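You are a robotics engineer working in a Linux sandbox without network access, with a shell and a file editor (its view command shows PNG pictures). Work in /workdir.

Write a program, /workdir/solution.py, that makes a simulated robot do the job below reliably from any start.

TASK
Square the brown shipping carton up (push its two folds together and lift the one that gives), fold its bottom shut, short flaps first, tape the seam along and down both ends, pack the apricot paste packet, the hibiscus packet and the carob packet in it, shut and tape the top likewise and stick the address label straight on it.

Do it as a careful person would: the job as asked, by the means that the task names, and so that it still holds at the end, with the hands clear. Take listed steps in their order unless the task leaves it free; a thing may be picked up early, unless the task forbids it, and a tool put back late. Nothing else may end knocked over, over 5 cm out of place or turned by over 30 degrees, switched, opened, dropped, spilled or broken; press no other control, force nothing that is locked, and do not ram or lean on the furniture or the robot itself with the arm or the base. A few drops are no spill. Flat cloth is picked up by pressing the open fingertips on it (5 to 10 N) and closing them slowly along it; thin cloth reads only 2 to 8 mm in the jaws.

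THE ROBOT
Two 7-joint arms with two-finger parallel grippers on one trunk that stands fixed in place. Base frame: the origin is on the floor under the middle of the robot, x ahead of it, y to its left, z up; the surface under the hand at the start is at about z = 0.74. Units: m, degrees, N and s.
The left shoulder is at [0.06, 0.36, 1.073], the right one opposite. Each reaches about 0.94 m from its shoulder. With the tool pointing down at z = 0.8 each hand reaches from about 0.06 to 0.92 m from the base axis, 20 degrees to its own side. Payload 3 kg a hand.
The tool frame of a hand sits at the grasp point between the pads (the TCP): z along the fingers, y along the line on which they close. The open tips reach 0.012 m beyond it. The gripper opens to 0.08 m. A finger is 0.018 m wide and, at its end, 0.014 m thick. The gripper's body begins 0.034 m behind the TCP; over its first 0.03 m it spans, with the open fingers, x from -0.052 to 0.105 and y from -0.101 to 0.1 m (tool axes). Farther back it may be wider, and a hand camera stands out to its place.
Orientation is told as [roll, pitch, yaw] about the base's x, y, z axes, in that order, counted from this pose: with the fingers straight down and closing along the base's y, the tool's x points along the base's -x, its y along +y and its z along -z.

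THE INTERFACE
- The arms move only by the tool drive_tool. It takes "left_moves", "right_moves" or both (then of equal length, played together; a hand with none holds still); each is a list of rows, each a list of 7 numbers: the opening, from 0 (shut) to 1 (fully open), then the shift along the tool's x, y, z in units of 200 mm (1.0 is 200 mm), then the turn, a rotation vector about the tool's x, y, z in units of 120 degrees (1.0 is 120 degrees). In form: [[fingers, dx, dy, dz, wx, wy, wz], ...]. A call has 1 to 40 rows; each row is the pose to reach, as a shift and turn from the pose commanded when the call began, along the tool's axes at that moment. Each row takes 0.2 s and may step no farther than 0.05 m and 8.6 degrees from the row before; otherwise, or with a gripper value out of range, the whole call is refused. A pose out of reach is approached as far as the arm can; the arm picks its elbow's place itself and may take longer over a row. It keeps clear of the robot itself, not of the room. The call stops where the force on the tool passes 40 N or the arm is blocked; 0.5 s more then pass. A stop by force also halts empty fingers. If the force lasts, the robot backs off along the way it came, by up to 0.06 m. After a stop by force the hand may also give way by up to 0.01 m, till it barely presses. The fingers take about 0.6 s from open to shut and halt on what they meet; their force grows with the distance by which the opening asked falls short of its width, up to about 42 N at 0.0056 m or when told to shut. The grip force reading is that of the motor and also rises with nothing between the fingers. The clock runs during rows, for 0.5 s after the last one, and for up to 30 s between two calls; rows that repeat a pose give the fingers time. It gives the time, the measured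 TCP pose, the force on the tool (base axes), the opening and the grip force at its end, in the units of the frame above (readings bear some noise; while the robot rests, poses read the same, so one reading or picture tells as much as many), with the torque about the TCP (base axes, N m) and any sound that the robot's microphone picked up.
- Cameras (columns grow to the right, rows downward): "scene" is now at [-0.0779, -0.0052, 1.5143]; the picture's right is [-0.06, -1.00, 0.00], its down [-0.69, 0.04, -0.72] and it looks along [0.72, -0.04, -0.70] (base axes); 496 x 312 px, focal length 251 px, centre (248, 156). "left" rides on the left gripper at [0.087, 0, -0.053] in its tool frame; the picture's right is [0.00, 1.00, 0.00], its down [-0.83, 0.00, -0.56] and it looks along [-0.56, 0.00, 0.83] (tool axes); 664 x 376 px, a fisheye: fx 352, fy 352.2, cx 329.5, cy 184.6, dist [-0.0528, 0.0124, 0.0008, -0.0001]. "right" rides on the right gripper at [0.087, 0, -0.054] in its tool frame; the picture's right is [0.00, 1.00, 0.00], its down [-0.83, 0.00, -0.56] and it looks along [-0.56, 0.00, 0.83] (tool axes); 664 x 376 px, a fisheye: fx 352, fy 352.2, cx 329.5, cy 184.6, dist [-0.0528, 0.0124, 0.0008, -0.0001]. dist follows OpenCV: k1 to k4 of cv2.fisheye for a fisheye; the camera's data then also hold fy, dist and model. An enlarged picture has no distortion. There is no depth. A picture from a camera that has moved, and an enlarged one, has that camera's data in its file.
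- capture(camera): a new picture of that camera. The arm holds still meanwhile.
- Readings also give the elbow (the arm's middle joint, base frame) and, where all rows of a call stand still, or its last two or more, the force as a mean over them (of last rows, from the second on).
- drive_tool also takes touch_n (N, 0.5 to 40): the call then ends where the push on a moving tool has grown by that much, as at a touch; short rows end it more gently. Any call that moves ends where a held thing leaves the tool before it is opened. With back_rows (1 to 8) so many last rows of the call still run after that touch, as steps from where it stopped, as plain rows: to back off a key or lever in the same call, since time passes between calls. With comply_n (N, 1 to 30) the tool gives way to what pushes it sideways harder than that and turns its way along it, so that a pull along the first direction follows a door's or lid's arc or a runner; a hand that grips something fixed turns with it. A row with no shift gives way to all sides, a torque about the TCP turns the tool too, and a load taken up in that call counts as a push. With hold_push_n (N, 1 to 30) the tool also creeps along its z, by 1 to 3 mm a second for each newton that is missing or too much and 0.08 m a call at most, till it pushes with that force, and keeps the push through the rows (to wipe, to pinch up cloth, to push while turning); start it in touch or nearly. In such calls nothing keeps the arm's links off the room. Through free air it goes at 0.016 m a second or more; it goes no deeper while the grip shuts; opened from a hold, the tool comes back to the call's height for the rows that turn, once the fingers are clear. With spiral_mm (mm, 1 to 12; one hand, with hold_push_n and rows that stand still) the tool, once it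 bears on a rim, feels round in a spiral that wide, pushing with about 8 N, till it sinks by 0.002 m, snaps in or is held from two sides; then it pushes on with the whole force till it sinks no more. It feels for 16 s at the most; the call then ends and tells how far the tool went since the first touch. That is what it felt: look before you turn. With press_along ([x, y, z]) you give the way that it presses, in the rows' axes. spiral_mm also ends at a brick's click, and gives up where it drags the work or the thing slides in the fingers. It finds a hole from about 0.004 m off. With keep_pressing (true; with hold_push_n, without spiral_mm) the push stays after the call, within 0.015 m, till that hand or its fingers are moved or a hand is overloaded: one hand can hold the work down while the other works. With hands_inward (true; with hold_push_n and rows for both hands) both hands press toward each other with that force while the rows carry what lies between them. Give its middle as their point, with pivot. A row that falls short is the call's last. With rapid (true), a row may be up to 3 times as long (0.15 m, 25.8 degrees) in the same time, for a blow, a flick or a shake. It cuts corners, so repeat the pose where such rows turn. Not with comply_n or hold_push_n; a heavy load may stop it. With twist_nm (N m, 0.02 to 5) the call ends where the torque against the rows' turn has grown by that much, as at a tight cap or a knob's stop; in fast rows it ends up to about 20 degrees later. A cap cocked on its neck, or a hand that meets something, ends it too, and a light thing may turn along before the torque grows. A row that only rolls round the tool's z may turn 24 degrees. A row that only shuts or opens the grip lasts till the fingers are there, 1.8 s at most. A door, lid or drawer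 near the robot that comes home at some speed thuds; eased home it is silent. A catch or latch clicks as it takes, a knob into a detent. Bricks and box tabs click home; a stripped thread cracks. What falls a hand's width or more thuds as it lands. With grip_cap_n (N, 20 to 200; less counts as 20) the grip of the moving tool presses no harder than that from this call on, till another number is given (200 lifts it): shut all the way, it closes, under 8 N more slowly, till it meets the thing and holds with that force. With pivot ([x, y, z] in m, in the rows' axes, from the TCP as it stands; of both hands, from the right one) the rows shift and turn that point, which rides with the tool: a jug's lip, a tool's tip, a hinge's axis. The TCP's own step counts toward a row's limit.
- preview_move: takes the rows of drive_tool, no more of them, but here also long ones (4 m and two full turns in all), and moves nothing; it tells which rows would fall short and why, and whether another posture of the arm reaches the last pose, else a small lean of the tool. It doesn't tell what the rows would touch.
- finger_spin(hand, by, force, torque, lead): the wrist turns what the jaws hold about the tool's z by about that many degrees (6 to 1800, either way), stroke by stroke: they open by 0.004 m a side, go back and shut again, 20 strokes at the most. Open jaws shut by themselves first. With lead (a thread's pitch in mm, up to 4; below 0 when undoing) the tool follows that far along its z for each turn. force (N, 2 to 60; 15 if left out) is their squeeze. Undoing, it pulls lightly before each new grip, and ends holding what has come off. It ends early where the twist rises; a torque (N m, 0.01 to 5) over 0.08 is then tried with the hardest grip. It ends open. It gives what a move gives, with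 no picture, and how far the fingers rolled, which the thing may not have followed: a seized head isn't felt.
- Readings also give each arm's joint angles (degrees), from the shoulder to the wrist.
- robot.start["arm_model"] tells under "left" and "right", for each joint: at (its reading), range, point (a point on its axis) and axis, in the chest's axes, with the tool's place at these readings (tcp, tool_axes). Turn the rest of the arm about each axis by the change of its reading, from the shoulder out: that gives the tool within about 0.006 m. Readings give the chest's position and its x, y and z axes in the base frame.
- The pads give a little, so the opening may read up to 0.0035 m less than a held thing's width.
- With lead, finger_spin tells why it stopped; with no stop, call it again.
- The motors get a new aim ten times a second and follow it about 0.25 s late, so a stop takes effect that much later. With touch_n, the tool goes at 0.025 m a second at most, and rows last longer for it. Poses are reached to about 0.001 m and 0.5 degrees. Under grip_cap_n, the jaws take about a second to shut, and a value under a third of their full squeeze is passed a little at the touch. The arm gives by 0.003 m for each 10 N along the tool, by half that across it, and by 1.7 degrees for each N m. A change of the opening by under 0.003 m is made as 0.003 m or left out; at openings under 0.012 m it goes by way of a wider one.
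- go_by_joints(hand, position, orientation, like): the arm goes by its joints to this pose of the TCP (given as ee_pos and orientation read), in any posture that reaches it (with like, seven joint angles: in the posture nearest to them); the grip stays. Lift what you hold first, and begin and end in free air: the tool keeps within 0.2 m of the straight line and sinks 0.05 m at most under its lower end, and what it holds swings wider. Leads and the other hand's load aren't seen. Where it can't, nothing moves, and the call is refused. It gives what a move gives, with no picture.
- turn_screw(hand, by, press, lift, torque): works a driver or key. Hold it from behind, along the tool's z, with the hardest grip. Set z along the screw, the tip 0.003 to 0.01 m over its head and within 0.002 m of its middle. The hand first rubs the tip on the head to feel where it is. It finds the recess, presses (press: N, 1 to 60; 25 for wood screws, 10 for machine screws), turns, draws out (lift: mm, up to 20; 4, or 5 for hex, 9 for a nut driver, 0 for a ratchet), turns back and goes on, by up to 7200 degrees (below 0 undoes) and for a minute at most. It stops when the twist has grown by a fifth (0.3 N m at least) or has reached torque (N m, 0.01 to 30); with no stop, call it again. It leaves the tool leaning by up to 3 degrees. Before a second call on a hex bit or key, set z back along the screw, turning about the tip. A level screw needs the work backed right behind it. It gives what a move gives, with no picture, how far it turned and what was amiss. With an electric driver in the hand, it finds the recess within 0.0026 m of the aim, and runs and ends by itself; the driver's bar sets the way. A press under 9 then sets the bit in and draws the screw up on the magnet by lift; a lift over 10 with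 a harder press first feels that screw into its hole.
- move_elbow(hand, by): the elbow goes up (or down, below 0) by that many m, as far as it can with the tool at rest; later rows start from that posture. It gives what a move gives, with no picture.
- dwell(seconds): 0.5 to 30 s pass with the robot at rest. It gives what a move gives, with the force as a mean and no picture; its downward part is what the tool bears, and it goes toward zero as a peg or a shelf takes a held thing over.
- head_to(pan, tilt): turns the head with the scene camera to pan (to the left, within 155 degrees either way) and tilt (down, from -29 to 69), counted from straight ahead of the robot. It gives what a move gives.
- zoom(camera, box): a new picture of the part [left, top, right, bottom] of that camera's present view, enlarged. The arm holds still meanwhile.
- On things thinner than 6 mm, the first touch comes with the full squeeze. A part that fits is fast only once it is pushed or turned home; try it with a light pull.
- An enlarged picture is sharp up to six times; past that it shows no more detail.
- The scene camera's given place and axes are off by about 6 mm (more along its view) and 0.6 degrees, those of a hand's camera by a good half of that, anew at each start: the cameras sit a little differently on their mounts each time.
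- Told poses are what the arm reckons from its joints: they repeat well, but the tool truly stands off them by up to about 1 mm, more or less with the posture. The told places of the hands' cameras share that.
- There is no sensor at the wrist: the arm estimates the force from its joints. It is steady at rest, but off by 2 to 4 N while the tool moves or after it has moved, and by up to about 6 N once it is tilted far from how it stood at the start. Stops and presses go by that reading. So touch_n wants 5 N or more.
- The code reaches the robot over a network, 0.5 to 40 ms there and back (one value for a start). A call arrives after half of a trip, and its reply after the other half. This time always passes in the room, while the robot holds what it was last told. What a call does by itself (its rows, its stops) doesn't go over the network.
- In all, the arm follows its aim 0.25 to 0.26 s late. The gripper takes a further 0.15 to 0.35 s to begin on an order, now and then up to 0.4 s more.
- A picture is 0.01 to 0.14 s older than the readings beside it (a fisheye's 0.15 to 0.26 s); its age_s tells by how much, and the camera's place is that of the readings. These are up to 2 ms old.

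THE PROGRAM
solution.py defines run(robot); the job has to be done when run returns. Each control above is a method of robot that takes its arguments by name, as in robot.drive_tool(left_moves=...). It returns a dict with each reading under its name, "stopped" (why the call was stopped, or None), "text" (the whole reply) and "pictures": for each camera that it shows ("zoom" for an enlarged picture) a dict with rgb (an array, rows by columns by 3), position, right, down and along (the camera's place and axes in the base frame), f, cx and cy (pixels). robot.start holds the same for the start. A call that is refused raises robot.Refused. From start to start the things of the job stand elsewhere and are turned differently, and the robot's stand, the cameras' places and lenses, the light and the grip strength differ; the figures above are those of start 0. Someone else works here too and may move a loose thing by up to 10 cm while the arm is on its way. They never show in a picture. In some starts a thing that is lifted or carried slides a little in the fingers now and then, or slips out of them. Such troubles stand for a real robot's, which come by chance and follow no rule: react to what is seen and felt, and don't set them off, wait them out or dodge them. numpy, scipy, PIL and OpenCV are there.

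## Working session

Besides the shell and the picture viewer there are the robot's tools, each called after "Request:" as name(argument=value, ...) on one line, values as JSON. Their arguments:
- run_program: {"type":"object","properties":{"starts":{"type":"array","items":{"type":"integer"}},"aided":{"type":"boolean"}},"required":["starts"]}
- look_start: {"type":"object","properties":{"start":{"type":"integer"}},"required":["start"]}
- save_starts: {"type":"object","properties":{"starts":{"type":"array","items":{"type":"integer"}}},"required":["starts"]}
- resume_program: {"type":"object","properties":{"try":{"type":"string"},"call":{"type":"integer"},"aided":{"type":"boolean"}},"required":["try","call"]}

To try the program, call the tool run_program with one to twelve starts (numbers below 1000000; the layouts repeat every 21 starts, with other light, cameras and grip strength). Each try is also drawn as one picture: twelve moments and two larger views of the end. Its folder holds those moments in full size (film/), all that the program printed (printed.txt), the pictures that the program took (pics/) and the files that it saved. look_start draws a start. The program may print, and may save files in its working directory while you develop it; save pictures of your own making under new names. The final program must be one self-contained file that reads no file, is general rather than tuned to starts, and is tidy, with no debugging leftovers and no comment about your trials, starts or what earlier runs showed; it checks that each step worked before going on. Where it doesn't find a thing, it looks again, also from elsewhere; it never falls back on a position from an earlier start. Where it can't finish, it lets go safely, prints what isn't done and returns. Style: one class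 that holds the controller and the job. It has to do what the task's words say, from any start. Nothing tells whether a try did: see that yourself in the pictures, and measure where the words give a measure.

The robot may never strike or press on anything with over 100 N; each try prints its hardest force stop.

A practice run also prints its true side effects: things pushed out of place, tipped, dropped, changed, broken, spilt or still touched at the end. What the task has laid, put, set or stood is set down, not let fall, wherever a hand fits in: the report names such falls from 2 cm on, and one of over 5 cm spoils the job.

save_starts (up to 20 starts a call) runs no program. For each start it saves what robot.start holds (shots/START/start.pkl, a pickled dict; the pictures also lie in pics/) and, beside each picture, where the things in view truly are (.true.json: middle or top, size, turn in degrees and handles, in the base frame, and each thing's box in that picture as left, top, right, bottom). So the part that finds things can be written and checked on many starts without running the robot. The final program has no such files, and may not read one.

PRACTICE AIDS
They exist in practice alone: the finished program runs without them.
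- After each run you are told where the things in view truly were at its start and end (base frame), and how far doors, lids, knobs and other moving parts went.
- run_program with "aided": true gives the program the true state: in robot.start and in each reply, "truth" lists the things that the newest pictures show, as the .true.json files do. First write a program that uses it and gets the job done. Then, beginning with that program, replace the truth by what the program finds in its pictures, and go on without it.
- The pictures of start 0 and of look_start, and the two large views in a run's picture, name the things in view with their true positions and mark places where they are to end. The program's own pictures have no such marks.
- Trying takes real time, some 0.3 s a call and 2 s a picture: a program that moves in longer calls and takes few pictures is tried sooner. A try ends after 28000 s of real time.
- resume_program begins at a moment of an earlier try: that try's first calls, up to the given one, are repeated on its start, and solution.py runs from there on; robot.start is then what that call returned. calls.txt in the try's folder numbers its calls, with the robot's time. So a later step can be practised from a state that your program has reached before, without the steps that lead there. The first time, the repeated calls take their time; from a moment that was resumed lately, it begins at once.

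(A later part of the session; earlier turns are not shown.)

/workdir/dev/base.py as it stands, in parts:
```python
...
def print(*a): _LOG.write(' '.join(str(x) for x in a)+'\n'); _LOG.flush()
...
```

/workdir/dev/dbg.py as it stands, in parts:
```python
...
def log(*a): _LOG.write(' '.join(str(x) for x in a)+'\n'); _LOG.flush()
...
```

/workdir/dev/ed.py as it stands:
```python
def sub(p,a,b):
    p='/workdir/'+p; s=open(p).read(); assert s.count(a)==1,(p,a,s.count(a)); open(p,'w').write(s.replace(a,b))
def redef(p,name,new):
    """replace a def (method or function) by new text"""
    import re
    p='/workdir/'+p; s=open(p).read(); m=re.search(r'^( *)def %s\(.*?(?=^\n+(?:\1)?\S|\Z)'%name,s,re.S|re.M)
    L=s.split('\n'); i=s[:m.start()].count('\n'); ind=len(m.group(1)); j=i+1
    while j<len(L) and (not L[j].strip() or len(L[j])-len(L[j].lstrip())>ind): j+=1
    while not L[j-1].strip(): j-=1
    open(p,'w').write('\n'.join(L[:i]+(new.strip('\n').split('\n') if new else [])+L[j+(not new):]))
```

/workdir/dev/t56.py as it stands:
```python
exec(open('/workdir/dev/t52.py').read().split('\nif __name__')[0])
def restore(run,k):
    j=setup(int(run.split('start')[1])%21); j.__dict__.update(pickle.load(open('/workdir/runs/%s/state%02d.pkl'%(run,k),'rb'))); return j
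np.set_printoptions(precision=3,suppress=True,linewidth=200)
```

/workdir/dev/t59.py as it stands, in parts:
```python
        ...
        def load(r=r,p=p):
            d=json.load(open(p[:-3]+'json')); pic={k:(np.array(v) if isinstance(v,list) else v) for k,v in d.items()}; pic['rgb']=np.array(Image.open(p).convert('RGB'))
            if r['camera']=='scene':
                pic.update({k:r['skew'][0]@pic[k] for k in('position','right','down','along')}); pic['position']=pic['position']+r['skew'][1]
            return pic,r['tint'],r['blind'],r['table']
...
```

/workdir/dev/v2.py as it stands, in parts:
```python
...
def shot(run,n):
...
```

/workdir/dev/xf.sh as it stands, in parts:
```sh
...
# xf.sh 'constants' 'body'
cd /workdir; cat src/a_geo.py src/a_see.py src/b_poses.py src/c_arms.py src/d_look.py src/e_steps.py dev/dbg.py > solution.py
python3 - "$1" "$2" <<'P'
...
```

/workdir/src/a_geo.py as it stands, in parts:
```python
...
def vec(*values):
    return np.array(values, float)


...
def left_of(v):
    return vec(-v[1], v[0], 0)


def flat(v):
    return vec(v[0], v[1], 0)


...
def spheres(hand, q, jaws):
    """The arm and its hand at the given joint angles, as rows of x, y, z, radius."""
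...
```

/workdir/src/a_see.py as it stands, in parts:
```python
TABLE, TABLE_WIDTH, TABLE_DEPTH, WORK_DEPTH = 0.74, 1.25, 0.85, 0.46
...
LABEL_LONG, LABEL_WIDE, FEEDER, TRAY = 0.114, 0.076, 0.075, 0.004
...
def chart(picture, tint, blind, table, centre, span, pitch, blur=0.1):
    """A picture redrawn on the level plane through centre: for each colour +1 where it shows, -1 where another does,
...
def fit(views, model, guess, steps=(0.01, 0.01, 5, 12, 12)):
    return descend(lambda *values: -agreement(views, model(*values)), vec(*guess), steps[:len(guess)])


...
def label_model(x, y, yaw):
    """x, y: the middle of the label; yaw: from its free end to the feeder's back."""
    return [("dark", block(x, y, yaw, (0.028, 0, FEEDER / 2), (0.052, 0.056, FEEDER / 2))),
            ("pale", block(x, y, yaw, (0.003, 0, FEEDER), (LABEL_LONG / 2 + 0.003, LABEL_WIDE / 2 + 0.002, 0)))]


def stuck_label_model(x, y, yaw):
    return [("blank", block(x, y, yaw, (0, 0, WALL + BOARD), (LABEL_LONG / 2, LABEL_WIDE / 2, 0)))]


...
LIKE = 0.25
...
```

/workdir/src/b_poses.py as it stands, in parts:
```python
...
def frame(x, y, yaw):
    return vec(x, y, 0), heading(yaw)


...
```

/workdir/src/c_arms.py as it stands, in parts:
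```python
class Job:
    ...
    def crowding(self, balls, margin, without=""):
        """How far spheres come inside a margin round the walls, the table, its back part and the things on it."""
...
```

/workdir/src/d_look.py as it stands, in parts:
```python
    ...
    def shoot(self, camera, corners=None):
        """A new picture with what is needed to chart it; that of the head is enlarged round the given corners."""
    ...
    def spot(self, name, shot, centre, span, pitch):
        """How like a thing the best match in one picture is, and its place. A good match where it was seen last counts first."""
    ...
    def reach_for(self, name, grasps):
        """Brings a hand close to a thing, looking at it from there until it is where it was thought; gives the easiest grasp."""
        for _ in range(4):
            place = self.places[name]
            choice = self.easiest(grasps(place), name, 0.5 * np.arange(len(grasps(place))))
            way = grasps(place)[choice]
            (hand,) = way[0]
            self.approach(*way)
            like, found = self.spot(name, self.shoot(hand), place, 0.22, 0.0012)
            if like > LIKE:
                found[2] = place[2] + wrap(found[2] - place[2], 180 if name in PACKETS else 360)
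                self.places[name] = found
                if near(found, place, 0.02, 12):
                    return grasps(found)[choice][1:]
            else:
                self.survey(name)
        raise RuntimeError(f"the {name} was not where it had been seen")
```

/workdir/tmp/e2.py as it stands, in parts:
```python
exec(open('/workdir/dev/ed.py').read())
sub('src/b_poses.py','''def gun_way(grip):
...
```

```bash
cd /workdir && python3 - <<'E'
exec(open('dev/ed.py').read())
sub('src/d_look.py','''            like, found = self.spot(name, self.shoot(hand), place, 0.22, 0.0012)
            if like > LIKE:
''','''            shot = self.shoot(hand)
            like, found = self.spot(name, shot, place, 0.22, 0.0012)
            if like > LIKE:
                found = refit_label(shot, found) if name == "label" else found
''')
sub('src/a_see.py','''def stuck_label_model(''','''def refit_label(shot, place):
    """The label's place in a close picture, allowing for a camera that stands nearer or farther than it is told."""
    def model(x, y, yaw, nearer_mm):
        return [(colour, corners + (Z - shot[0]["along"]) * nearer_mm / 2000) for colour, corners in label_model(x, y, yaw)]

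    return fit([chart(*shot, flat(place) + (TABLE + FEEDER) * Z, 0.22, 0.0012)], model, (*place, 0), (0.004, 0.004, 2, 4))[:3]


def stuck_label_model(''')
E
grep -n "FAILED" runs/096_start{1,15,16}/log.txt | cut -c1-250; grep -n -B8 -A22 "FAILED" runs/096_start1/log.txt | cut -c1-330 | head -60
```

```text
runs/096_start1/log.txt:113:FAILED 3 RuntimeError('stopped in row 5 (left hand): the force on the tool passed its limit at 40 N (the readings are from after the stop); the commanded pose is now the measured one') | move:699 < drag:1116 < lay_out:1140
runs/096_start15/log.txt:259:FAILED 7 RuntimeError('the tape did not stick to the far end') | run_tape:1471 < tape:1391 < f:1686
runs/096_start16/log.txt:116:FAILED 4 RuntimeError('stopped in row 6 (left hand): the arm was blocked; the commanded pose is now the measured one') | move:699 < approach:800 < tumble:1191 < stand_up:1201 < f:1686
105-   SEE flat_model 0.82 [686 440] [-53] err [1.7 1.4 1.5]
106-#70 t171 work.attempt.square_up.lay_out.drag.approach dr | L[270 724 1123] F[1 0 -0] T[0.07 0.04 0.12] o80.0 q[-46 -25 -13 136 -6 69 -9] ||  C[644 496 742] y-55 t0
107-#71 t174 work.attempt.square_up.lay_out.drag.approach.swing_to go | L[685 441 1069] F[-1 -0 -0] T[0.04 -0.10 0.04] o80.0 q[-11 14 4 100 -1 66 -60] || lw=2 C[644 496 742] y-55 t0
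108-#72 t177 work.attempt.square_up.lay_out.drag.approach dr | L[685 440 781] F[0 -1 0] T[-0.09 0.03 0.16] o80.0 q[-10 39 2 108 -3 33 -58] || lw=2 C[644 496 742] y-55 t0
109-#73 t179 work.attempt.square_up.lay_out.drag dr | L[686 440 764] F[-2 0 15] T[-0.13 0.21 0.13] o80.0 q[-10 42 2 106 -3 32 -58] || lw=2 C[645 496 742] y-55 t0
110-#74 t188 work.attempt.square_up.lay_out.drag dr | L[618 344 764] F[2 10 14] T[0.08 0.26 -0.10] o79.7 q[-10 34 10 123 -15 24 -80] || lw=2 C[619 439 742] y-80 t0
111-#75 t189 work.attempt.square_up.lay_out.drag dr | L[625 319 764] F[0 0 1] T[-0.22 -0.12 0.04] o80.0 q[-7 35 10 121 -15 25 -76] || lw=2 C[617 436 743] y-79 t1
112-   NOTE 75 ['stopped in row 5 (left hand): the force on the tool passed its limit at 40 N (the readings are from after the stop); the commanded pose is now the measured one']
113:FAILED 3 RuntimeError('stopped in row 5 (left hand): the force on the tool passed its limit at 40 N (the readings are from after the stop); the commanded pose is now the measured one') | move:699 < drag:1116 < lay_out:1140 < square_up:1166 < f:1686
114-#76 t192 work.attempt.back_off.back_off.wait dw || lw=2 C[617 436 743] y-79 t0
115-#77 t193 work.attempt.back_off.back_off dr | L[625 320 764] F[0 1 0] T[-0.21 -0.15 0.05] o80.0 q[-7 35 10 121 -14 25 -77] || lw=2 C[617 436 743] y-79 t0
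116-#78 t194 work.attempt.back_off.back_off dr | L[624 320 793] F[2 2 0] T[-0.39 0.03 -0.02] o80.0 q[-8 31 12 122 -13 28 -78] || lw=2 C[617 436 742] y-79 t0
117-#79 t196 work.attempt.back_off.back_off.park.rise dr | L[623 320 1070] F[1 -1 -0] T[0.08 0.12 0.15] o80.0 q[-13 3 17 115 -2 62 -86] || lw=2 C[617 436 742] y-79 t0
118-#80 t199 work.attempt.back_off.back_off.park.swing_to go | L[270 724 1123] F[0 0 -0] T[-0.09 -0.02 0.00] o80.0 q[-45 -25 -14 136 -6 69 -9] ||  C[617 436 742] y-79 t0
119-STEP 3 square the carton up at call 80 t=199
120-#81 t-1 work.attempt.square_up.lay_out.see_tube.see_flat.see_carton.see_carton.shoot.shoot zo ||  C[617 436 742] y-79 t0
121-   SEE flat_model 0.76 [632 366] [-78] err [1.8 -0.8 1.0]
122-   PLAN squaring_cost [623 314 -92] [0.7 0.6 0.5 1.9] far 52
123-#82 t205 work.attempt.square_up.lay_out.drag.approach dr | L[270 723 1123] F[0 2 0] T[-0.21 0.00 -0.07] o80.0 q[-45 -25 -14 136 -6 69 -9] ||  C[617 436 742] y-79 t0
124-#83 t208 work.attempt.square_up.lay_out.drag.approach.swing_to go | L[632 367 1070] F[1 -0 -1] T[0.12 0.04 0.09] o80.0 q[-8 4 8 113 -1 62 -78] || lw=2 C[617 436 742] y-79 t0
125-#84 t211 work.attempt.square_up.lay_out.drag.approach dr | L[633 366 782] F[-0 -1 0] T[-0.03 0.01 0.11] o80.0 q[-8 33 7 121 -8 27 -73] || lw=2 C[617 436 742] y-79 t0
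126-#85 t213 work.attempt.square_up.lay_out.drag dr | L[632 367 764] F[-8 -1 19] T[-0.02 0.19 0.11] o80.0 q[-8 35 7 120 -9 25 -72] || lw=2 C[617 436 742] y-79 t0
127-#86 t220 work.attempt.square_up.lay_out.drag dr | L[624 314 764] F[-6 -3 17] T[0.03 0.06 0.01] o80.0 q[-6 35 10 121 -13 25 -77] || lw=2 C[571 397 742] y-62 t0
128-#87 t223 work.attempt.square_up.lay_out.drag dr | L[624 313 796] F[-1 -0 -1] T[-0.18 -0.19 0.21] o80.0 q[-7 30 11 123 -12 28 -78] || lw=2 C[571 398 742] y-62 t0
129-#88 t225 work.attempt.square_up.lay_out.see_tube.park.rise dr | L[622 313 1070] F[0 -2 -2] T[0.04 -0.15 0.02] o80.0 q[-11 3 16 115 -1 62 -86] || lw=2 C[571 398 742] y-62 t0
130-#89 t227 work.attempt.square_up.lay_out.see_tube.park.swing_to go | L[269 724 1122] F[1 1 -1] T[-0.04 0.03 0.16] o80.0 q[-46 -25 -12 136 -6 69 -10] ||  C[571 398 742] y-62 t0
131-#90 t-1 work.attempt.square_up.lay_out.see_tube.see_flat.see_carton.see_carton.shoot.shoot zo ||  C[571 398 742] y-62 t0
132-   SEE flat_model 0.76 [606 335] [-60] err [1.7 -1.7 1.5]
133-#91 t230 work.attempt.square_up.lay_out.drag.approach dr | L[270 724 1122] F[-0 -1 -1] T[0.05 -0.08 0.01] o80.0 q[-46 -25 -12 136 -6 69 -9] ||  C[571 398 742] y-62 t0
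134-#92 t232 work.attempt.square_up.lay_out.drag.approach.swing_to go | L[585 336 1070] F[0 -2 -2] T[0.20 -0.20 -0.11] o80.0 q[-30 -4 32 123 2 61 -60] || lw=2 C[571 398 742] y-62 t0
135-#93 t235 work.attempt.square_up.lay_out.drag.approach dr | L[606 333 780] F[1 -0 -2] T[-0.21 0.05 0.04] o80.0 q[-21 33 22 125 -26 27 -39] || lw=2 C[571 398 742] y-62 t0
```

```bash
cd /workdir && grep -n -B12 -A12 "FAILED" runs/096_start16/log.txt | cut -c1-360 | head -60; cat dev/final.sh dev/mk.sh
```

```text
104-#70 t168 work.attempt.square_up.see_tube.park.swing_to go | R[478 55 1124] F[0 -1 0] T[0.17 0.10 -0.01] o55.9 q[39 1 6 112 -0 59 -4] || rw=91 C[654 344 742] y-127 t0
105-#71 t170 work.attempt.square_up.see_tube.park.swing_to go | R[382 -90 1123] F[0 -1 -1] T[0.02 -0.05 -0.06] o55.9 q[34 -25 5 136 2 68 -6] ||  C[654 344 742] y-127 t0
106-#72 t-1 work.attempt.square_up.see_tube.see_carton.see_carton.shoot.shoot zo ||  C[654 344 742] y-127 t0
107-   SEE tube_model 0.66 [663 353] [231 89] err [3.0 0.9 -1.9]
108-STEP 4 stand it on its top at call 72 t=170
109-#73 t172 work.attempt.stand_up.tumble.approach dr | L[270 724 1123] F[1 0 -0] T[0.09 0.08 0.09] o47.6 q[-50 -25 -9 136 -4 68 -12] | R[382 -90 1123] F[1 -2 1] T[0.10 0.08 -0.07] o48.1 q[34 -24 5 136 2 68 -6] ||  C[654 344 742] y-127 t0
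110-#74 t174 work.attempt.stand_up.tumble.approach.swing_to go | L[550 653 1108] F[-1 2 1] T[-0.11 -0.02 0.12] o47.6 q[-37 12 -2 98 23 87 -94] || lw=91 C[654 344 742] y-127 t0
111-#75 t177 work.attempt.stand_up.tumble.approach.swing_to go | L[743 453 1070] F[1 4 -0] T[-0.34 0.14 0.07] o47.6 q[-30 48 12 60 49 105 -174] || lw=91 rw=91 C[654 344 742] y-127 t0
112-#76 t179 work.attempt.stand_up.tumble.approach.swing_to go | R[543 46 1070] F[-1 -2 0] T[0.14 -0.13 -0.11] o48.1 q[72 10 -34 112 9 47 -11] || lw=91 rw=91 C[654 344 742] y-127 t0
113-#77 t181 work.attempt.stand_up.tumble.approach.swing_to go | R[569 237 1070] F[0 -2 -1] T[0.20 -0.22 -0.19] o48.1 q[107 60 -69 100 32 1 -27] || lw=91 rw=91 C[654 344 742] y-127 t0
114-#78 t183 work.attempt.stand_up.tumble.approach dr | L[743 453 887] F[3 1 -2] T[-0.15 0.22 -0.27] o47.6 q[-29 61 11 61 46 95 -186] | R[568 238 884] F[-2 -2 -2] T[0.11 -0.22 -0.14] o48.1 q[101 79 -60 95 35 -9 -16] || lw=91 rw=91 C[654 344 742] y-127 t0
115-   NOTE 78 ['the left wrist leant on something, up to 13 N', 'stopped in row 6 (left hand): the arm was blocked; the commanded pose is now the measured one']
116:FAILED 4 RuntimeError('stopped in row 6 (left hand): the arm was blocked; the commanded pose is now the measured one') | move:699 < approach:800 < tumble:1191 < stand_up:1201 < f:1686
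117-#79 t185 work.attempt.back_off.back_off.wait dw || lw=91 rw=91 C[654 344 742] y-127 t0
118-#80 t187 work.attempt.back_off.back_off dr | L[742 453 887] F[3 1 -2] T[-0.07 0.13 -0.16] o47.6 q[-29 61 11 61 46 95 -186] || lw=91 rw=91 C[654 344 742] y-127 t0
119-#81 t188 work.attempt.back_off.back_off dr | L[745 480 899] F[2 1 -3] T[-0.32 0.16 -0.09] o47.6 q[-30 64 11 55 45 100 -184] || lw=91 rw=91 C[654 344 742] y-127 t0
120-#82 t189 work.attempt.back_off.back_off dr | R[568 238 886] F[-1 -3 -2] T[0.21 -0.39 -0.17] o48.1 q[101 78 -60 95 35 -9 -16] || lw=91 rw=91 C[654 344 742] y-127 t0
121-#83 t190 work.attempt.back_off.back_off dr | R[543 229 899] F[-2 -1 -2] T[0.16 -0.27 -0.26] o48.1 q[106 75 -60 102 35 -10 -17] || lw=91 rw=91 C[654 344 742] y-127 t0
122-#84 t192 work.attempt.back_off.back_off.park.rise dr | L[746 481 1069] F[1 1 -2] T[-0.14 0.04 0.03] o47.6 q[-33 53 15 51 46 108 -172] | R[543 229 1072] F[-1 -2 -2] T[0.18 -0.30 -0.33] o48.1 q[112 58 -70 106 28 -1 -24] || lw=91 rw=91 C[654 344 742] y-127 t0
123-#85 t195 work.attempt.back_off.back_off.park.swing_to go | L[558 664 1110] F[2 3 0] T[-0.12 0.21 -0.03] o47.6 q[-38 14 -0 94 21 88 -92] || lw=91 rw=91 C[654 344 742] y-127 t0
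124-#86 t197 work.attempt.back_off.back_off.park.swing_to go | L[270 724 1123] F[1 1 -0] T[-0.06 0.16 0.03] o47.6 q[-48 -25 -10 136 -5 68 -12] || lw=91 rw=91 C[654 344 742] y-127 t0
125-#87 t199 work.attempt.back_off.back_off.park.swing_to go | R[522 42 1071] F[1 0 -0] T[0.05 0.05 -0.19] o48.1 q[75 6 -35 115 5 47 -8] || rw=91 C[654 344 742] y-127 t0
126-#88 t201 work.attempt.back_off.back_off.park.swing_to go | R[382 -91 1123] F[0 -0 1] T[0.11 0.09 -0.13] o48.1 q[34 -25 6 136 3 68 -6] ||  C[654 344 742] y-127 t0
127-STEP 4 stand it on its top at call 88 t=201
128-#89 t202 work.attempt.stand_up.tumble.approach dr | L[270 724 1123] F[1 2 -1] T[-0.14 0.18 -0.06] o47.6 q[-48 -25 -10 136 -4 68 -12] | R[382 -90 1123] F[-0 -0 1] T[0.12 0.04 -0.12] o48.1 q[34 -25 6 136 3 68 -6] ||  C[654 344 742] y-127 t0
#!/bin/bash
cd /workdir; (cat src/head.py; cat src/a_geo.py src/a_see.py src/b_poses.py src/c_arms.py src/d_look.py src/e_steps.py; printf '\n\ndef run(robot):\n    Job(robot).work()\n') > solution.py; python3 -m pyflakes solution.py 2>/dev/null; python3 -c "import ast;ast.parse(open('solution.py').read())"
#!/bin/bash
# mk.sh first last tries [run folders to take the state from; RUN:STEP gives another first step]
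cd /workdir; cat src/a_geo.py src/a_see.py src/b_poses.py src/c_arms.py src/d_look.py src/e_steps.py dev/dbg.py > solution.py
python3 - "$@" <<'P'
import sys,pickle,base64,zlib
first,last,tries=map(int,sys.argv[1:4]); s='\ndef run(robot):\n    j=Dev(robot); first=%d\n'%first
if len(sys.argv)>4:
    ds=[]
    for r in sys.argv[4:]:
        r,k=(r.split(':')+[first])[:2]; r=r.replace('runs/','')
        d=pickle.load(open('runs/%s/state%02d.pkl'%(r,int(k)),'rb')); print(r,'resume at call',d['n']); ds.append({**d,'first':int(k),'head':{**d['head'],'rgb':0*d['head']['rgb']}})
    s+='    import base64,zlib; ds=pickle.loads(zlib.decompress(base64.b64decode(%r)))\n'%base64.b64encode(zlib.compress(pickle.dumps(ds)))
    s+='    d=min(ds,key=lambda d:sum(math.dist(d["aim"][h][0],j.aim[h][0]) for h in HANDS)+0.001*abs(d.get("time",j.state["time"])-j.state["time"])+(math.dist(d["C"],j.robot.T["C"]["centre"]) if "C" in d and "C" in j.robot.T else 0)); j.robot.n=d.pop("n"); first=d.pop("first"); j.__dict__.update(d)\n'
import os; s+='    '+os.environ.get('EXTRA','pass')+'\n'
open('solution.py','a').write(s+'    j.drive(first,%d,%d)\n'%(last,tries))
P
python3 -m pyflakes solution.py 2>/dev/null; python3 -c "import ast;ast.parse(open('solution.py').read())"
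```

```bash
cd /workdir && sed -n 128,140p runs/096_start16/log.txt | cut -c1-330; grep -h "leant" runs/09[0-6]_start*/log.txt /dev/null | cut -c1-150; grep -c leant runs/09[0-6]_start*/log.txt | grep -v ":0"; ls runs/096_start16 | grep -v pkl; grep PLAN runs/096_start16/log.txt
```

```text
#89 t202 work.attempt.stand_up.tumble.approach dr | L[270 724 1123] F[1 2 -1] T[-0.14 0.18 -0.06] o47.6 q[-48 -25 -10 136 -4 68 -12] | R[382 -90 1123] F[-0 -0 1] T[0.12 0.04 -0.12] o48.1 q[34 -25 6 136 3 68 -6] ||  C[654 344 742] y-127 t0
#90 t205 work.attempt.stand_up.tumble.approach.swing_to go | L[551 652 1108] F[1 1 1] T[-0.09 0.23 -0.02] o47.6 q[-38 12 -1 98 23 87 -93] || lw=91 C[654 344 742] y-127 t0
#91 t207 work.attempt.stand_up.tumble.approach.swing_to go | L[743 453 1070] F[-0 4 -1] T[-0.29 0.17 0.21] o47.6 q[-31 48 14 60 48 104 -174] || lw=91 rw=91 C[654 344 742] y-127 t0
#92 t209 work.attempt.stand_up.tumble.approach.swing_to go | R[543 44 1070] F[-2 -2 1] T[0.13 -0.31 -0.11] o48.1 q[71 9 -32 112 9 47 -11] || lw=91 rw=91 C[654 344 742] y-127 t0
#93 t211 work.attempt.stand_up.tumble.approach.swing_to go | R[569 237 1070] F[-1 -2 -2] T[0.23 -0.33 -0.23] o48.1 q[107 60 -68 100 32 1 -28] || lw=91 rw=91 C[654 344 742] y-127 t0
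#94 t213 work.attempt.stand_up.tumble.approach dr | L[743 453 831] F[4 3 -0] T[-0.08 0.19 -0.29] o47.6 q[-28 68 11 57 45 94 -188] | R[569 238 831] F[-1 -2 -1] T[0.20 -0.10 -0.18] o48.1 q[100 87 -60 90 39 -9 -12] || lw=91 rw=91 C[654 344 742] y-127 t0
#95 t215 work.attempt.stand_up.tumble dr | L[732 445 832] F[12 14 0] T[-0.10 0.27 -0.17] o47.6 q[-29 64 11 65 45 91 -190] | R[580 250 830] F[-12 -16 1] T[0.14 -0.43 0.00] o48.1 q[98 89 -61 86 39 -6 -11] || lw=89 rw=89 C[656 350 743] y-127 t1
#96 t218 work.attempt.stand_up.tumble dr | L[611 474 877] F[3 12 -0] T[-0.09 0.33 -0.18] o47.6 q[-17 49 -9 79 36 107 -107] | R[601 228 876] F[1 -11 1] T[0.09 -0.18 0.05] o48.1 q[1 83 66 70 -7 45 -41] || lw=89 rw=89 C[517 358 875] y-93 t89
#97 t220 work.attempt.stand_up.tumble dr | L[612 475 863] F[2 14 1] T[-0.12 0.33 0.00] o47.6 q[-17 51 -9 79 36 106 -108] | R[602 228 864] F[-0 -11 5] T[0.21 -0.16 -0.10] o48.1 q[1 84 66 69 -7 45 -42] || lw=89 rw=89 C[518 358 863] y-93 t90
#98 t222 work.attempt.stand_up.tumble dr | L[613 494 887] F[2 3 -1] T[-0.19 0.25 -0.05] o47.6 q[-19 50 -9 76 35 110 -107] | R[597 208 886] F[1 1 -1] T[0.19 -0.06 -0.28] o48.1 q[-4 80 66 77 -6 44 -41] || lw=89 rw=89 C[517 357 861] y-93 t90
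#99 t224 work.attempt.stand_up.see_box.park.rise dr | L[614 494 1070] F[2 4 -2] T[-0.32 0.32 0.03] o47.6 q[-21 38 -7 69 36 125 -96] | R[597 208 1070] F[2 -1 -3] T[0.33 0.00 -0.15] o48.1 q[-6 66 73 77 -3 52 -30] || lw=89 rw=89 C[517 357 861] y-93 t90
#100 t225 work.attempt.stand_up.see_box.park.swing_to go | L[464 660 1111] F[0 1 -1] T[-0.08 0.19 -0.07] o47.6 q[-32 7 -12 102 16 97 -54] || lw=89 rw=89 C[517 357 861] y-93 t90
#101 t227 work.attempt.stand_up.see_box.park.swing_to go | L[269 724 1123] F[0 0 1] T[-0.06 0.12 0.09] o47.6 q[-49 -25 -10 136 -4 68 -12] || lw=89 rw=89 C[517 357 861] y-93 t90
   NOTE 207 ['the left upper arm leant on something, up to 14 N']
   NOTE 208 ['the left upper arm leant on something, up to 6 N']
   NOTE 209 ['the left upper arm leant on something, up to 5 N']
   NOTE 210 ['the left upper arm leant on something, up to 5 N']
   NOTE 214 ['the left upper arm leant on something, up to 6 N']
   NOTE 215 ['the left upper arm leant on something, up to 5 N']
   NOTE 216 ['the left upper arm leant on something, up to 5 N']
   NOTE 217 ['the left upper arm leant on something, up to 5 N']
   NOTE 218 ['the left upper arm leant on something, up to 6 N']
   NOTE 219 ['the left upper arm leant on something, up to 5 N']
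   NOTE 220 ['the left upper arm leant on something, up to 5 N']
   NOTE 221 ['the left upper arm leant on something, up to 5 N']
   NOTE 222 ['the left upper arm leant on something, up to 5 N']
   NOTE 318 ['the left upper arm leant on something, up to 21 N', 'stopped in row 21 (left hand): the arm was blocked; the commanded pose is now the m
   NOTE 312 ['the left wrist leant on something, up to 4 N']
   NOTE 80 ['the left wrist leant on something, up to 15 N', 'stopped in row 7 (left hand): the arm was blocked; the commanded pose is now the measure
   NOTE 224 ['the left upper arm leant on something, up to 15 N']
   NOTE 225 ['the left upper arm leant on something, up to 6 N']
   NOTE 226 ['the left upper arm leant on something, up to 7 N']
   NOTE 227 ['the left upper arm leant on something, up to 7 N']
   NOTE 228 ['the left upper arm leant on something, up to 11 N']
   NOTE 229 ['the left upper arm leant on something, up to 17 N']
   NOTE 230 ["left hand out of reach, approached as far as the arm can: row 8 (row 8: the arm would meet the robot's body; short by 0.004 m and 0.0 de
   NOTE 231 ['the left upper arm leant on something, up to 11 N']
   NOTE 232 ['the left upper arm leant on something, up to 11 N']
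   NOTE 233 ['the left upper arm leant on something, up to 11 N']
   NOTE 234 ['the left upper arm leant on something, up to 12 N']
   NOTE 235 ['the left upper arm leant on something, up to 11 N']
   NOTE 236 ['the left upper arm leant on something, up to 11 N']
   NOTE 237 ['the left upper arm leant on something, up to 12 N']
   NOTE 238 ["left hand out of reach, approached as far as the arm can: row 1 (row 1: the arm would meet the robot's body; short by 0.016 m and 0.0 de
   NOTE 239 ["left hand out of reach, approached as far as the arm can: row 1 (row 1: the arm would meet the robot's body; short by 0.017 m and 0.0 de
   NOTE 240 ["left hand out of reach, approached as far as the arm can: row 1 (row 1: the arm would meet the robot's body; short by 0.016 m and 0.0 de
   NOTE 241 ['the left upper arm leant on something, up to 11 N']
   NOTE 242 ["left hand out of reach, approached as far as the arm can: row 1 (row 1: the arm would meet the robot's body; short by 0.016 m and 0.0 de
   NOTE 243 ["left hand out of reach, approached as far as the arm can: row 1 (row 1: the arm would meet the robot's body; short by 0.017 m and 0.0 de
   NOTE 244 ["left hand out of reach, approached as far as the arm can: row 1 (row 1: the arm would meet the robot's body; short by 0.016 m and 0.0 de
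   NOTE 245 ["left hand out of reach, approached as far as the arm can: row 1 (row 1: the arm would meet the robot's body; short by 0.017 m and 0.0 de
   NOTE 246 ["left hand out of reach, approached as far as the arm can: row 1 (row 1: the arm would meet the robot's body; short by 0.017 m and 0.0 de
   NOTE 247 ["left hand out of reach, approached as far as the arm can: row 1 (row 1: the arm would meet the robot's body; short by 0.017 m and 0.0 de
   NOTE 214 ['the left upper arm leant on something, up to 11 N']
   NOTE 215 ['the left upper arm leant on something, up to 5 N']
   NOTE 225 ['the left upper arm leant on something, up to 6 N']
   NOTE 226 ['the left upper arm leant on something, up to 5 N']
   NOTE 227 ['the left upper arm leant on something, up to 5 N']
   NOTE 228 ['the left upper arm leant on something, up to 5 N']
   NOTE 229 ['the left upper arm leant on something, up to 6 N']
   NOTE 230 ['the left upper arm leant on something, up to 6 N']
   NOTE 231 ['the left upper arm leant on something, up to 6 N']
   NOTE 232 ['the left upper arm leant on something, up to 6 N']
   NOTE 233 ['the left upper arm leant on something, up to 8 N']
   NOTE 278 ['the left upper arm leant on something, up to 17 N']
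   NOTE 279 ['the left upper arm leant on something, up to 6 N']
   NOTE 280 ['the left upper arm leant on something, up to 6 N']
   NOTE 281 ['the left upper arm leant on something, up to 7 N']
   NOTE 282 ['the left upper arm leant on something, up to 16 N']
   NOTE 283 ['the left upper arm leant on something, up to 14 N']
   NOTE 284 ['the left upper arm leant on something, up to 14 N']
   NOTE 250 ['the right forearm leant on something, up to 7 N']
   NOTE 251 ['the right forearm leant on something, up to 6 N']
   NOTE 161 ["left hand out of reach, approached as far as the arm can: row 19 (row 19: the arm would meet the robot's body; short by 0.003 m and 0.0 
   NOTE 162 ['the left upper arm leant on something, up to 5 N']
   NOTE 163 ['the left upper arm leant on something, up to 5 N']
   NOTE 164 ['the left upper arm leant on something, up to 5 N']
   NOTE 165 ['the left upper arm leant on something, up to 5 N']
   NOTE 166 ['the left upper arm leant on something, up to 5 N']
   NOTE 167 ['the left upper arm leant on something, up to 5 N']
   NOTE 168 ['the left upper arm leant on something, up to 5 N']
   NOTE 169 ["left hand out of reach, approached as far as the arm can: row 1 (row 1: the arm would meet the robot's body; short by 0.016 m and 0.0 de
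   NOTE 170 ["left hand out of reach, approached as far as the arm can: row 1 (row 1: the arm would meet the robot's body; short by 0.017 m and 0.0 de
   NOTE 171 ["left hand out of reach, approached as far as the arm can: row 1 (row 1: the arm would meet the robot's body; short by 0.016 m and 0.0 de
   NOTE 172 ['the left upper arm leant on something, up to 5 N']
   NOTE 173 ["left hand out of reach, approached as far as the arm can: row 1 (row 1: the arm would meet the robot's body; short by 0.017 m and 0.0 de
   NOTE 174 ["left hand out of reach, approached as far as the arm can: row 1 (row 1: the arm would meet the robot's body; short by 0.017 m and 0.0 de
   NOTE 175 ["left hand out of reach, approached as far as the arm can: row 1 (row 1: the arm would meet the robot's body; short by 0.017 m and 0.0 de
   NOTE 176 ["left hand out of reach, approached as far as the arm can: row 1 (row 1: the arm would meet the robot's body; short by 0.014 m and 0.0 de
   NOTE 177 ["left hand out of reach, approached as far as the arm can: row 1 (row 1: the arm would meet the robot's body; short by 0.017 m and 0.0 de
   NOTE 178 ["left hand out of reach, approached as far as the arm can: row 1 (row 1: the arm would meet the robot's body; short by 0.014 m and 0.0 de
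   NOTE 179 ['the left upper arm leant on something, up to 5 N']
   NOTE 180 ["left hand out of reach, approached as far as the arm can: row 1 (row 1: the arm would meet the robot's body; short by 0.017 m and 0.0 de
   NOTE 181 ["left hand out of reach, approached as far as the arm can: row 1 (row 1: the arm would meet the robot's body; short by 0.017 m and 0.0 de
   NOTE 182 ["left hand out of reach, approached as far as the arm can: row 1 (row 1: the arm would meet the robot's body; short by 0.017 m and 0.0 de
   NOTE 183 ['the left upper arm leant on something, up to 5 N']
   NOTE 184 ["left hand out of reach, approached as far as the arm can: row 1 (row 1: the arm would meet the robot's body; short by 0.017 m and 0.0 de
   NOTE 185 ["left hand out of reach, approached as far as the arm can: row 1 (row 1: the arm would meet the robot's body; short by 0.017 m and 0.0 de
   NOTE 186 ["left hand out of reach, approached as far as the arm can: row 1 (row 1: the arm would meet the robot's body; short by 0.017 m and 0.0 de
   NOTE 187 ["left hand out of reach, approached as far as the arm can: row 1 (row 1: the arm would meet the robot's body; short by 0.014 m and 0.0 de
   NOTE 188 ["left hand out of reach, approached as far as the arm can: row 1 (row 1: the arm would meet the robot's body; short by 0.017 m and 0.0 de
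   NOTE 189 ["left hand out of reach, approached as far as the arm can: row 1 (row 1: the arm would meet the robot's body; short by 0.014 m and 0.0 de
   NOTE 78 ['the left wrist leant on something, up to 6 N']
   NOTE 78 ['the left wrist leant on something, up to 13 N', 'stopped in row 6 (left hand): the arm was blocked; the commanded pose is now the measure
   NOTE 162 ['the right forearm leant on something, up to 10 N']
   NOTE 163 ['the right forearm leant on something, up to 10 N']
   NOTE 304 ['the left wrist leant on something, up to 5 N']
runs/090_start1/log.txt:14
runs/090_start13/log.txt:1
runs/090_start16/log.txt:25
runs/090_start4/log.txt:18
runs/091_start15/log.txt:2
runs/091_start16/log.txt:29
runs/092_start16/log.txt:1
runs/096_start16/log.txt:1
runs/096_start27/log.txt:2
runs/096_start40/log.txt:1
calls.txt
film
film.png
log.txt
pics
printed.txt
solution.py
   PLAN bench_cost [588 351 87] [1.1 0.1 0.1 0.5 2.5] None
   PLAN berth_cost [627 355 78] [0.6 0.0 0.0 0.1 0.1 0.9] None
   PLAN dock_cost [538 382 11] [5.0 3.0 2.9 5.5 0.9 0.3 0.5] far 63
   PLAN dock_cost [610 323 6] [1.9 2.5 1.8 3.1 0.7 0.2 0.3] far 52
   PLAN squaring_cost [636 328 -129] [1.0 0.1 0.2 3.0] far 52
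```

```bash
cd /workdir && grep -n -B3 -A1 "leant" runs/096_start27/log.txt runs/096_start40/log.txt runs/092_start16/log.txt | cut -c1-400; grep PLAN runs/096_start27/log.txt runs/096_start40/log.txt; cat dev/t52.py | head -40
```

```text
runs/096_start27/log.txt-212-#161 t342 work.attempt.tape.run_tape.tape_wall.roll dr | L[468 -114 1024] F[-3 -3 -11] T[-0.76 0.72 -0.42] o22.0 q[9 13 34 136 152 61 -27] || bbf=90 btf=3 fbf=90 lbf=90 lw=87 rbf=90 rw=87 C[658 55 861] y-151 t90 HELD red t[-30 17 6]g36 tilt89/90
runs/096_start27/log.txt-213-   NOTE 161 ['heard: rip, rip']
runs/096_start27/log.txt-214-#162 t347 work.attempt.tape.run_tape.roll dr | L[505 -94 1066] F[-3 0 -17] T[0.06 -0.89 -0.24] o22.0 q[6 8 34 133 148 57 -11] || bbf=90 btf=2 fbf=90 lbf=90 lw=87 rbf=90 rw=87 C[658 55 861] y-151 t90 HELD red t[-30 17 7]g36 tilt90/90
runs/096_start27/log.txt:215:   NOTE 162 ['the right forearm leant on something, up to 10 N']
runs/096_start27/log.txt-216-#163 t348 work.attempt.tape.run_tape.press_top.roll dr | L[507 -94 1066] F[1 1 -8] T[-0.25 -0.25 0.03] o22.0 q[6 9 34 133 149 58 -11] || bbf=90 btf=2 fbf=90 lbf=90 lw=87 rbf=90 rw=87 C[658 55 861] y-151 t90 HELD red t[-31 17 6]g36 tilt90/90
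runs/096_start27/log.txt:217:   NOTE 163 ['the right forearm leant on something, up to 10 N']
runs/096_start27/log.txt-218-#164 t349 work.attempt.tape.run_tape.press_top.roll dr | L[507 -94 1064] F[1 -1 -1] T[0.09 -0.61 -0.06] o22.0 q[6 9 34 133 149 58 -12] || bbf=90 btf=2 fbf=90 lbf=90 lw=87 rbf=90 rw=87 C[658 55 861] y-151 t90 HELD red t[-30 17 7]g36 tilt90/90
--
runs/096_start40/log.txt-378-#302 t616 work.attempt.pack dr | L[694 -176 880] F[1 -0 -3] T[0.16 0.16 0.04] o51.8 q[41 53 -0 76 19 20 -154] || bbf=90 btf=-49 fbf=90 ftf=-49 lbf=90 lw=87 rbf=90 rtf=-50 rw=87 C[767 -120 792] y-94 t90 HELD apric[-1 0 8]g17 tilt25/29
runs/096_start40/log.txt-379-#303 t618 work.attempt.pack dr | L[694 -176 802] F[2 -0 1] T[0.27 0.20 0.00] o51.8 q[40 63 1 71 21 16 -156] || bbf=90 btf=-50 fbf=90 ftf=-49 lbf=90 lw=87 rbf=90 rtf=-50 rw=87 C[767 -121 792] y-94 t90 HELD apric[-1 -0 9]g17 tilt25/29
runs/096_start40/log.txt-380-#304 t620 work.attempt.pack dr | L[694 -176 801] F[2 0 3] T[0.26 0.26 -0.08] o61.1 q[40 62 0 71 20 16 -156] || bbf=90 btf=-50 fbf=90 ftf=-49 lbf=90 lw=87 rbf=90 rtf=-50 rw=87 C[766 -123 792] y-95 t90
runs/096_start40/log.txt:381:   NOTE 304 ['the left wrist leant on something, up to 5 N']
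runs/096_start40/log.txt-382-#305 t621 work.attempt.pack.withdraw dr | L[694 -176 850] F[1 0 -1] T[0.07 0.10 -0.18] o61.1 q[41 56 -0 75 19 18 -154] || bbf=90 btf=-50 fbf=90 ftf=-49 lbf=90 lw=87 rbf=90 rtf=-50 rw=87 C[765 -123 792] y-95 t90
--
runs/092_start16/log.txt-112-#76 t190 work.attempt.stand_up.tumble.approach.swing_to go | R[551 28 1070] F[-1 -2 -0] T[0.10 -0.14 -0.04] o48.1 q[61 8 -23 113 -2 48 -2] || lw=91 rw=91 C[655 345 742] y-129 t0
runs/092_start16/log.txt-113-#77 t192 work.attempt.stand_up.tumble.approach.swing_to go | R[567 240 1071] F[-2 -2 -1] T[0.21 -0.35 -0.30] o48.1 q[106 57 -69 101 7 2 -5] || lw=91 rw=91 C[655 345 742] y-129 t0
runs/092_start16/log.txt-114-#78 t194 work.attempt.stand_up.tumble.approach dr | L[747 451 832] F[2 4 2] T[-0.05 0.25 0.03] o47.6 q[-31 72 18 52 37 95 -184] | R[567 241 830] F[-3 -1 -0] T[0.14 -0.17 -0.23] o48.1 q[101 87 -64 93 16 -7 12] || lw=91 rw=91 C[655 345 742] y-129 t0
runs/092_start16/log.txt:115:   NOTE 78 ['the left wrist leant on something, up to 6 N']
runs/092_start16/log.txt-116-#79 t196 work.attempt.stand_up.tumble dr | L[736 443 832] F[11 14 -0] T[-0.04 0.20 -0.04] o47.6 q[-32 67 18 61 38 91 -187] | R[579 252 829] F[-11 -14 -2] T[0.07 -0.22 -0.05] o48.1 q[99 88 -64 88 16 -5 12] || lw=88 rw=88 C[659 351 742] y-127 t0
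runs/096_start27/log.txt:   PLAN bench_cost [726 -73 91] [0.0 0.0 0.0 0.7 0.9] None
runs/096_start27/log.txt:   PLAN berth_cost [718 -118 96] [0.6 0.0 0.0 0.0 0.1 0.1] None
runs/096_start27/log.txt:   PLAN dock_cost [688 -5 28] [0.1 1.5 0.1 1.4 0.1 0.4 1.1] far 63
runs/096_start27/log.txt:   PLAN squaring_cost [776 -96 -75] [1.3 0.0 0.9 0.6] far 63
runs/096_start40/log.txt:   PLAN bench_cost [688 -65 90] [0.0 0.0 0.0 0.1 1.5] None
runs/096_start40/log.txt:   PLAN berth_cost [700 -118 90] [0.5 0.0 0.0 0.0 0.0 0.1] None
runs/096_start40/log.txt:   PLAN dock_cost [686 2 27] [0.1 1.5 0.1 1.5 0.1 0.4 0.4] far 63
runs/096_start40/log.txt:   PLAN squaring_cost [722 -81 -104] [0.8 0.0 0.2 0.1] far 63
exec(open('/workdir/dev/t50.py').read().split('\nif __name__')[0])
def room(j,way):
    o=[]
    for h in way[0]:
        c,tr=j.course(h,[g for g in way if h in g]); best=(9,)
        for k,(g,q) in enumerate(zip([g for g in way if h in g],tr)):
            b=spheres(h,q,g[h][2]) if q is not None else carried(PALM,*g[h][:2])
            for n,p in j.places.items():
                for part in BULK.get(n,()): best=min(best,(clearances(b,vec(*p,*part)[None])[0],n[:5],k))
        o.append('%s %.1f %.0fmm %s@%d'%(h[0],c,1000*best[0],*best[1:]))
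    return ' | '.join(o)
if __name__=='__main__':
  for s,B,Q in((9,vec(.695,.021,90),vec(.662,-.041,-119)),(2,vec(.673,-.032,103),vec(.649,-.086,-120))):
    j=setup(s); j.bench=B
    for name,shape,st in(('boxup',BOX_UP,B),('tube',TUBE_UP,vec(*Q[:2],Q[2]+180))):
        for tilt in(35,42,50): print(s,name,tilt,room(j,[tumbling(st,B,shape,tilt,f,0.015) for f in(0,.25,.5,.75,1)]))
    print('fold',room(j,[folding(Q,-1,0,-.014),folding(Q,-1,60,0)]))
```

View /workdir/runs/096_start16/film.png

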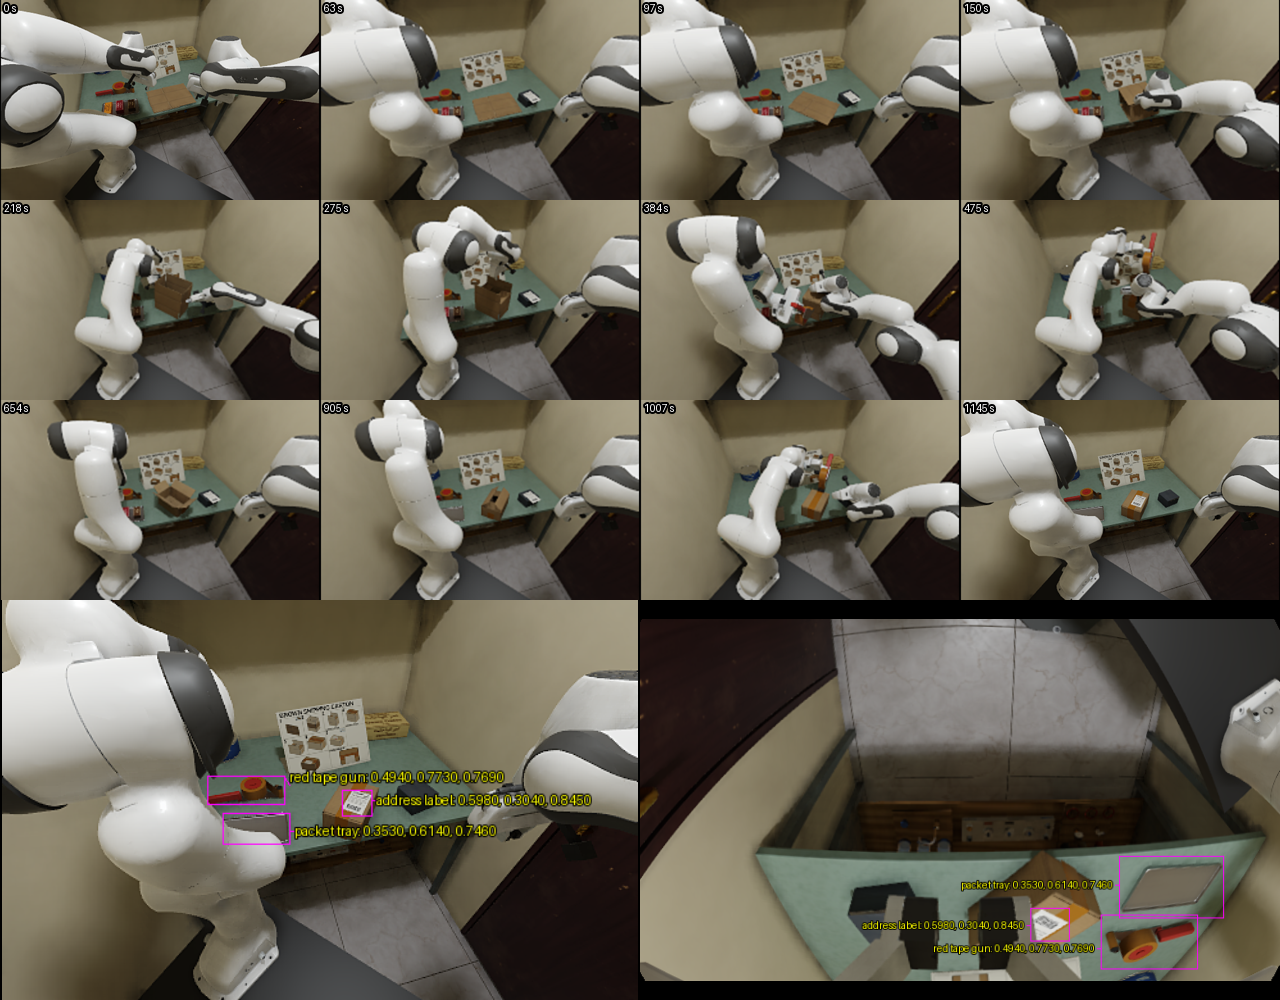

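```bash
cd /workdir && cat > dev/t100.py <<'E'
exec(open('/workdir/dev/t56.py').read())
import re
j=restore('096_start16',4); front,ahead=frame(*j.table); print(j.table)
for q in ([-29,61,11,61,46,95,-186],[-28,68,11,57,45,94,-188],[-31,72,18,52,37,95,-184]):
    b=spheres('left',vec(*q),0.6); d=(b[:,:3]-front)@ahead; s=(b[:,:3]-front)@left_of(ahead)
    k=np.argsort(-(d+b[:,3]))[:5]; print([(int(i),round(d[i]+b[i,3],3),round(s[i],3),round(b[i,2]-TABLE,3)) for i in k], j.crowding(b,0.015))
print([ (t['name'],t.get('centre'),t.get('size')) for t in pickle.load(open('/workdir/runs/096_start16/shot007.pkl','rb'))['T'].values()])
L=open('/workdir/runs/096_start27/log.txt').read().split('\n')
for n in range(140,170):
    l=[x for x in L if x.startswith('#%d '%n)][0]
    if 'R[' in l: print(l[:230])
E
python3 dev/t100.py x
```

```text
[ 0.496  0.283 44.018]
[(24, np.float64(0.522), np.float64(0.099), np.float64(0.256)), (23, np.float64(0.49), np.float64(0.071), np.float64(0.236)), (22, np.float64(0.458), np.float64(0.044), np.float64(0.217)), (12, np.float64(0.444), np.float64(0.057), np.float64(0.344)), (11, np.float64(0.432), np.float64(0.112), np.float64(0.287))] 40.861207804423714
[(24, np.float64(0.518), np.float64(0.092), np.float64(0.194)), (23, np.float64(0.486), np.float64(0.065), np.float64(0.175)), (22, np.float64(0.453), np.float64(0.037), np.float64(0.156)), (12, np.float64(0.443), np.float64(0.048), np.float64(0.284)), (11, np.float64(0.429), np.float64(0.104), np.float64(0.228))] 34.57198221313132
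[(24, np.float64(0.525), np.float64(0.085), np.float64(0.19)), (23, np.float64(0.491), np.float64(0.06), np.float64(0.171)), (22, np.float64(0.458), np.float64(0.034), np.float64(0.151)), (12, np.float64(0.445), np.float64(0.048), np.float64(0.279)), (11, np.float64(0.436), np.float64(0.103), np.float64(0.221))] 46.37930779133792
[('brown shipping carton', [0.587, 0.387, 0.742], [0.21, 0.101, 0.004]), ('apricot paste packet', [0.299, 0.68, 0.759], [0.112, 0.052, 0.03]), ('brown shipping carton inside', None, [0.198, 0.128]), ('hibiscus packet', [0.353, 0.614, 0.764], [0.1, 0.052, 0.04]), ('carob packet', [0.407, 0.548, 0.762], [0.09, 0.05, 0.036]), ('address label', [0.802, 0.111, 0.815], [0.076, 0.114, 0.0]), ('brown shipping carton left bottom flap', [0.504, 0.353, 0.748], None), ('brown shipping carton front bottom flap', [0.526, 0.325, 0.742], None), ('brown shipping carton left wall', [0.561, 0.412, 0.748], None), ('packet tray', [0.353, 0.614, 0.746], [0.27, 0.15, 0.012]), ('brown shipping carton left top flap', [0.619, 0.471, 0.748], None), ('brown shipping carton front top flap', [0.647, 0.449, 0.742], None), ('brown shipping carton back bottom flap', [0.626, 0.228, 0.751], None), ('brown shipping carton right bottom flap', [0.654, 0.206, 0.744], None), ('brown shipping carton back wall', [0.687, 0.289, 0.751], None), ('red tape gun', [0.484, 0.776, 0.769], [0.307, 0.125, 0.058])]
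#142 t315 work.attempt.tape.steady.approach dr | R[455 -504 1123] F[1 -1 1] T[0.10 0.05 0.14] o79.6 q[-12 -25 -7 136 -3 68 -18] || bbf=50 fbf=50 lbf=89 lw=87 rbf=89 rw=87 C[659 57 861] y-152 t90 HELD red t[-30 17 7]g36 tilt89/90
#143 t317 work.attempt.tape.steady.approach.swing_to go | R[666 -329 1117] F[0 -0 1] T[-0.13 -0.12 0.06] o79.6 q[3 4 -7 110 29 60 36] || bbf=50 fbf=50 lbf=89 lw=87 rbf=89 rw=87 C[659 57 861] y-152 t90 HELD red t[-30 17 6]g35 tilt8
#144 t319 work.attempt.tape.steady.approach.swing_to go | R[781 -76 1054] F[-0 -0 -0] T[0.11 -0.17 -0.04] o79.6 q[26 32 -14 85 60 51 90] || bbf=50 fbf=50 lbf=89 lw=87 rbf=89 rw=87 C[659 57 861] y-152 t90 HELD red t[-30 17 6]g36 ti
#145 t320 work.attempt.tape.steady.approach dr | R[781 -77 1010] F[-0 -0 1] T[-0.15 -0.12 0.04] o79.6 q[26 35 -12 86 63 48 86] || bbf=50 fbf=50 lbf=89 lw=87 rbf=89 rw=87 C[659 57 861] y-152 t90 HELD red t[-30 17 7]g36 tilt89/90
#146 t321 work.attempt.tape.steady dr | R[736 12 989] F[1 -1 2] T[-0.16 0.03 0.16] o79.6 q[32 34 -8 91 64 38 88] || bbf=50 fbf=50 lbf=89 lw=87 rbf=89 rw=87 C[659 57 861] y-152 t90 HELD red t[-30 17 7]g36 tilt89/90
#147 t324 work.attempt.tape.steady dr | R[736 13 934] F[-0 0 12] T[-0.29 -0.05 0.20] o66.1 q[28 41 -6 86 64 46 78] || bbf=84 btf=2 fbf=84 lbf=90 lw=87 rbf=90 rw=87 C[657 55 861] y-151 t90 HELD red t[-30 17 7]g36 tilt89/90
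#148 t325 work.attempt.tape.steady dr | R[736 13 930] F[-1 1 12] T[-0.33 -0.01 0.20] o65.9 q[28 42 -5 86 64 46 78] || bbf=89 btf=2 fbf=89 lbf=90 lw=87 rbf=90 rw=87 C[657 55 861] y-151 t90 HELD red t[-30 17 7]g36 tilt89/90
#149 t326 work.attempt.tape.steady dr | R[736 13 928] F[-1 1 14] T[-0.32 -0.03 0.31] o65.9 q[28 42 -5 86 64 46 77] || bbf=90 btf=2 fbf=90 lbf=90 lw=87 rbf=90 rw=87 C[658 55 861] y-151 t90 HELD red t[-30 17 7]g36 tilt89/90
#150 t327 work.attempt.tape.steady dr | R[736 13 928] F[-2 0 19] T[-0.30 0.04 0.31] o65.9 q[28 42 -5 86 65 46 77] || bbf=90 btf=2 fbf=90 lbf=90 lw=87 rbf=90 rw=87 C[658 55 861] y-151 t90 HELD red t[-30 18 7]g36 tilt89/90
#168 t354 work.attempt.tape.run_tape.let_go.withdraw dr | R[736 12 948] F[-0 -1 -0] T[0.07 -0.22 -0.03] o66.2 q[29 40 -8 86 64 48 79] || bbf=90 btf=2 fbf=90 lbf=90 lw=87 rbf=90 rw=87 C[658 55 861] y-151 t90 HELD red t[-31 17 6]g36
#169 t356 work.attempt.tape.run_tape.let_go.withdraw dr | R[809 -130 998] F[-0 -1 1] T[-0.06 -0.19 -0.10] o66.2 q[17 43 -11 74 58 64 80] || bbf=90 btf=2 fbf=90 lbf=90 lw=87 rbf=90 rw=87 C[658 55 861] y-151 t90 HELD red t[-31 17 6]
```

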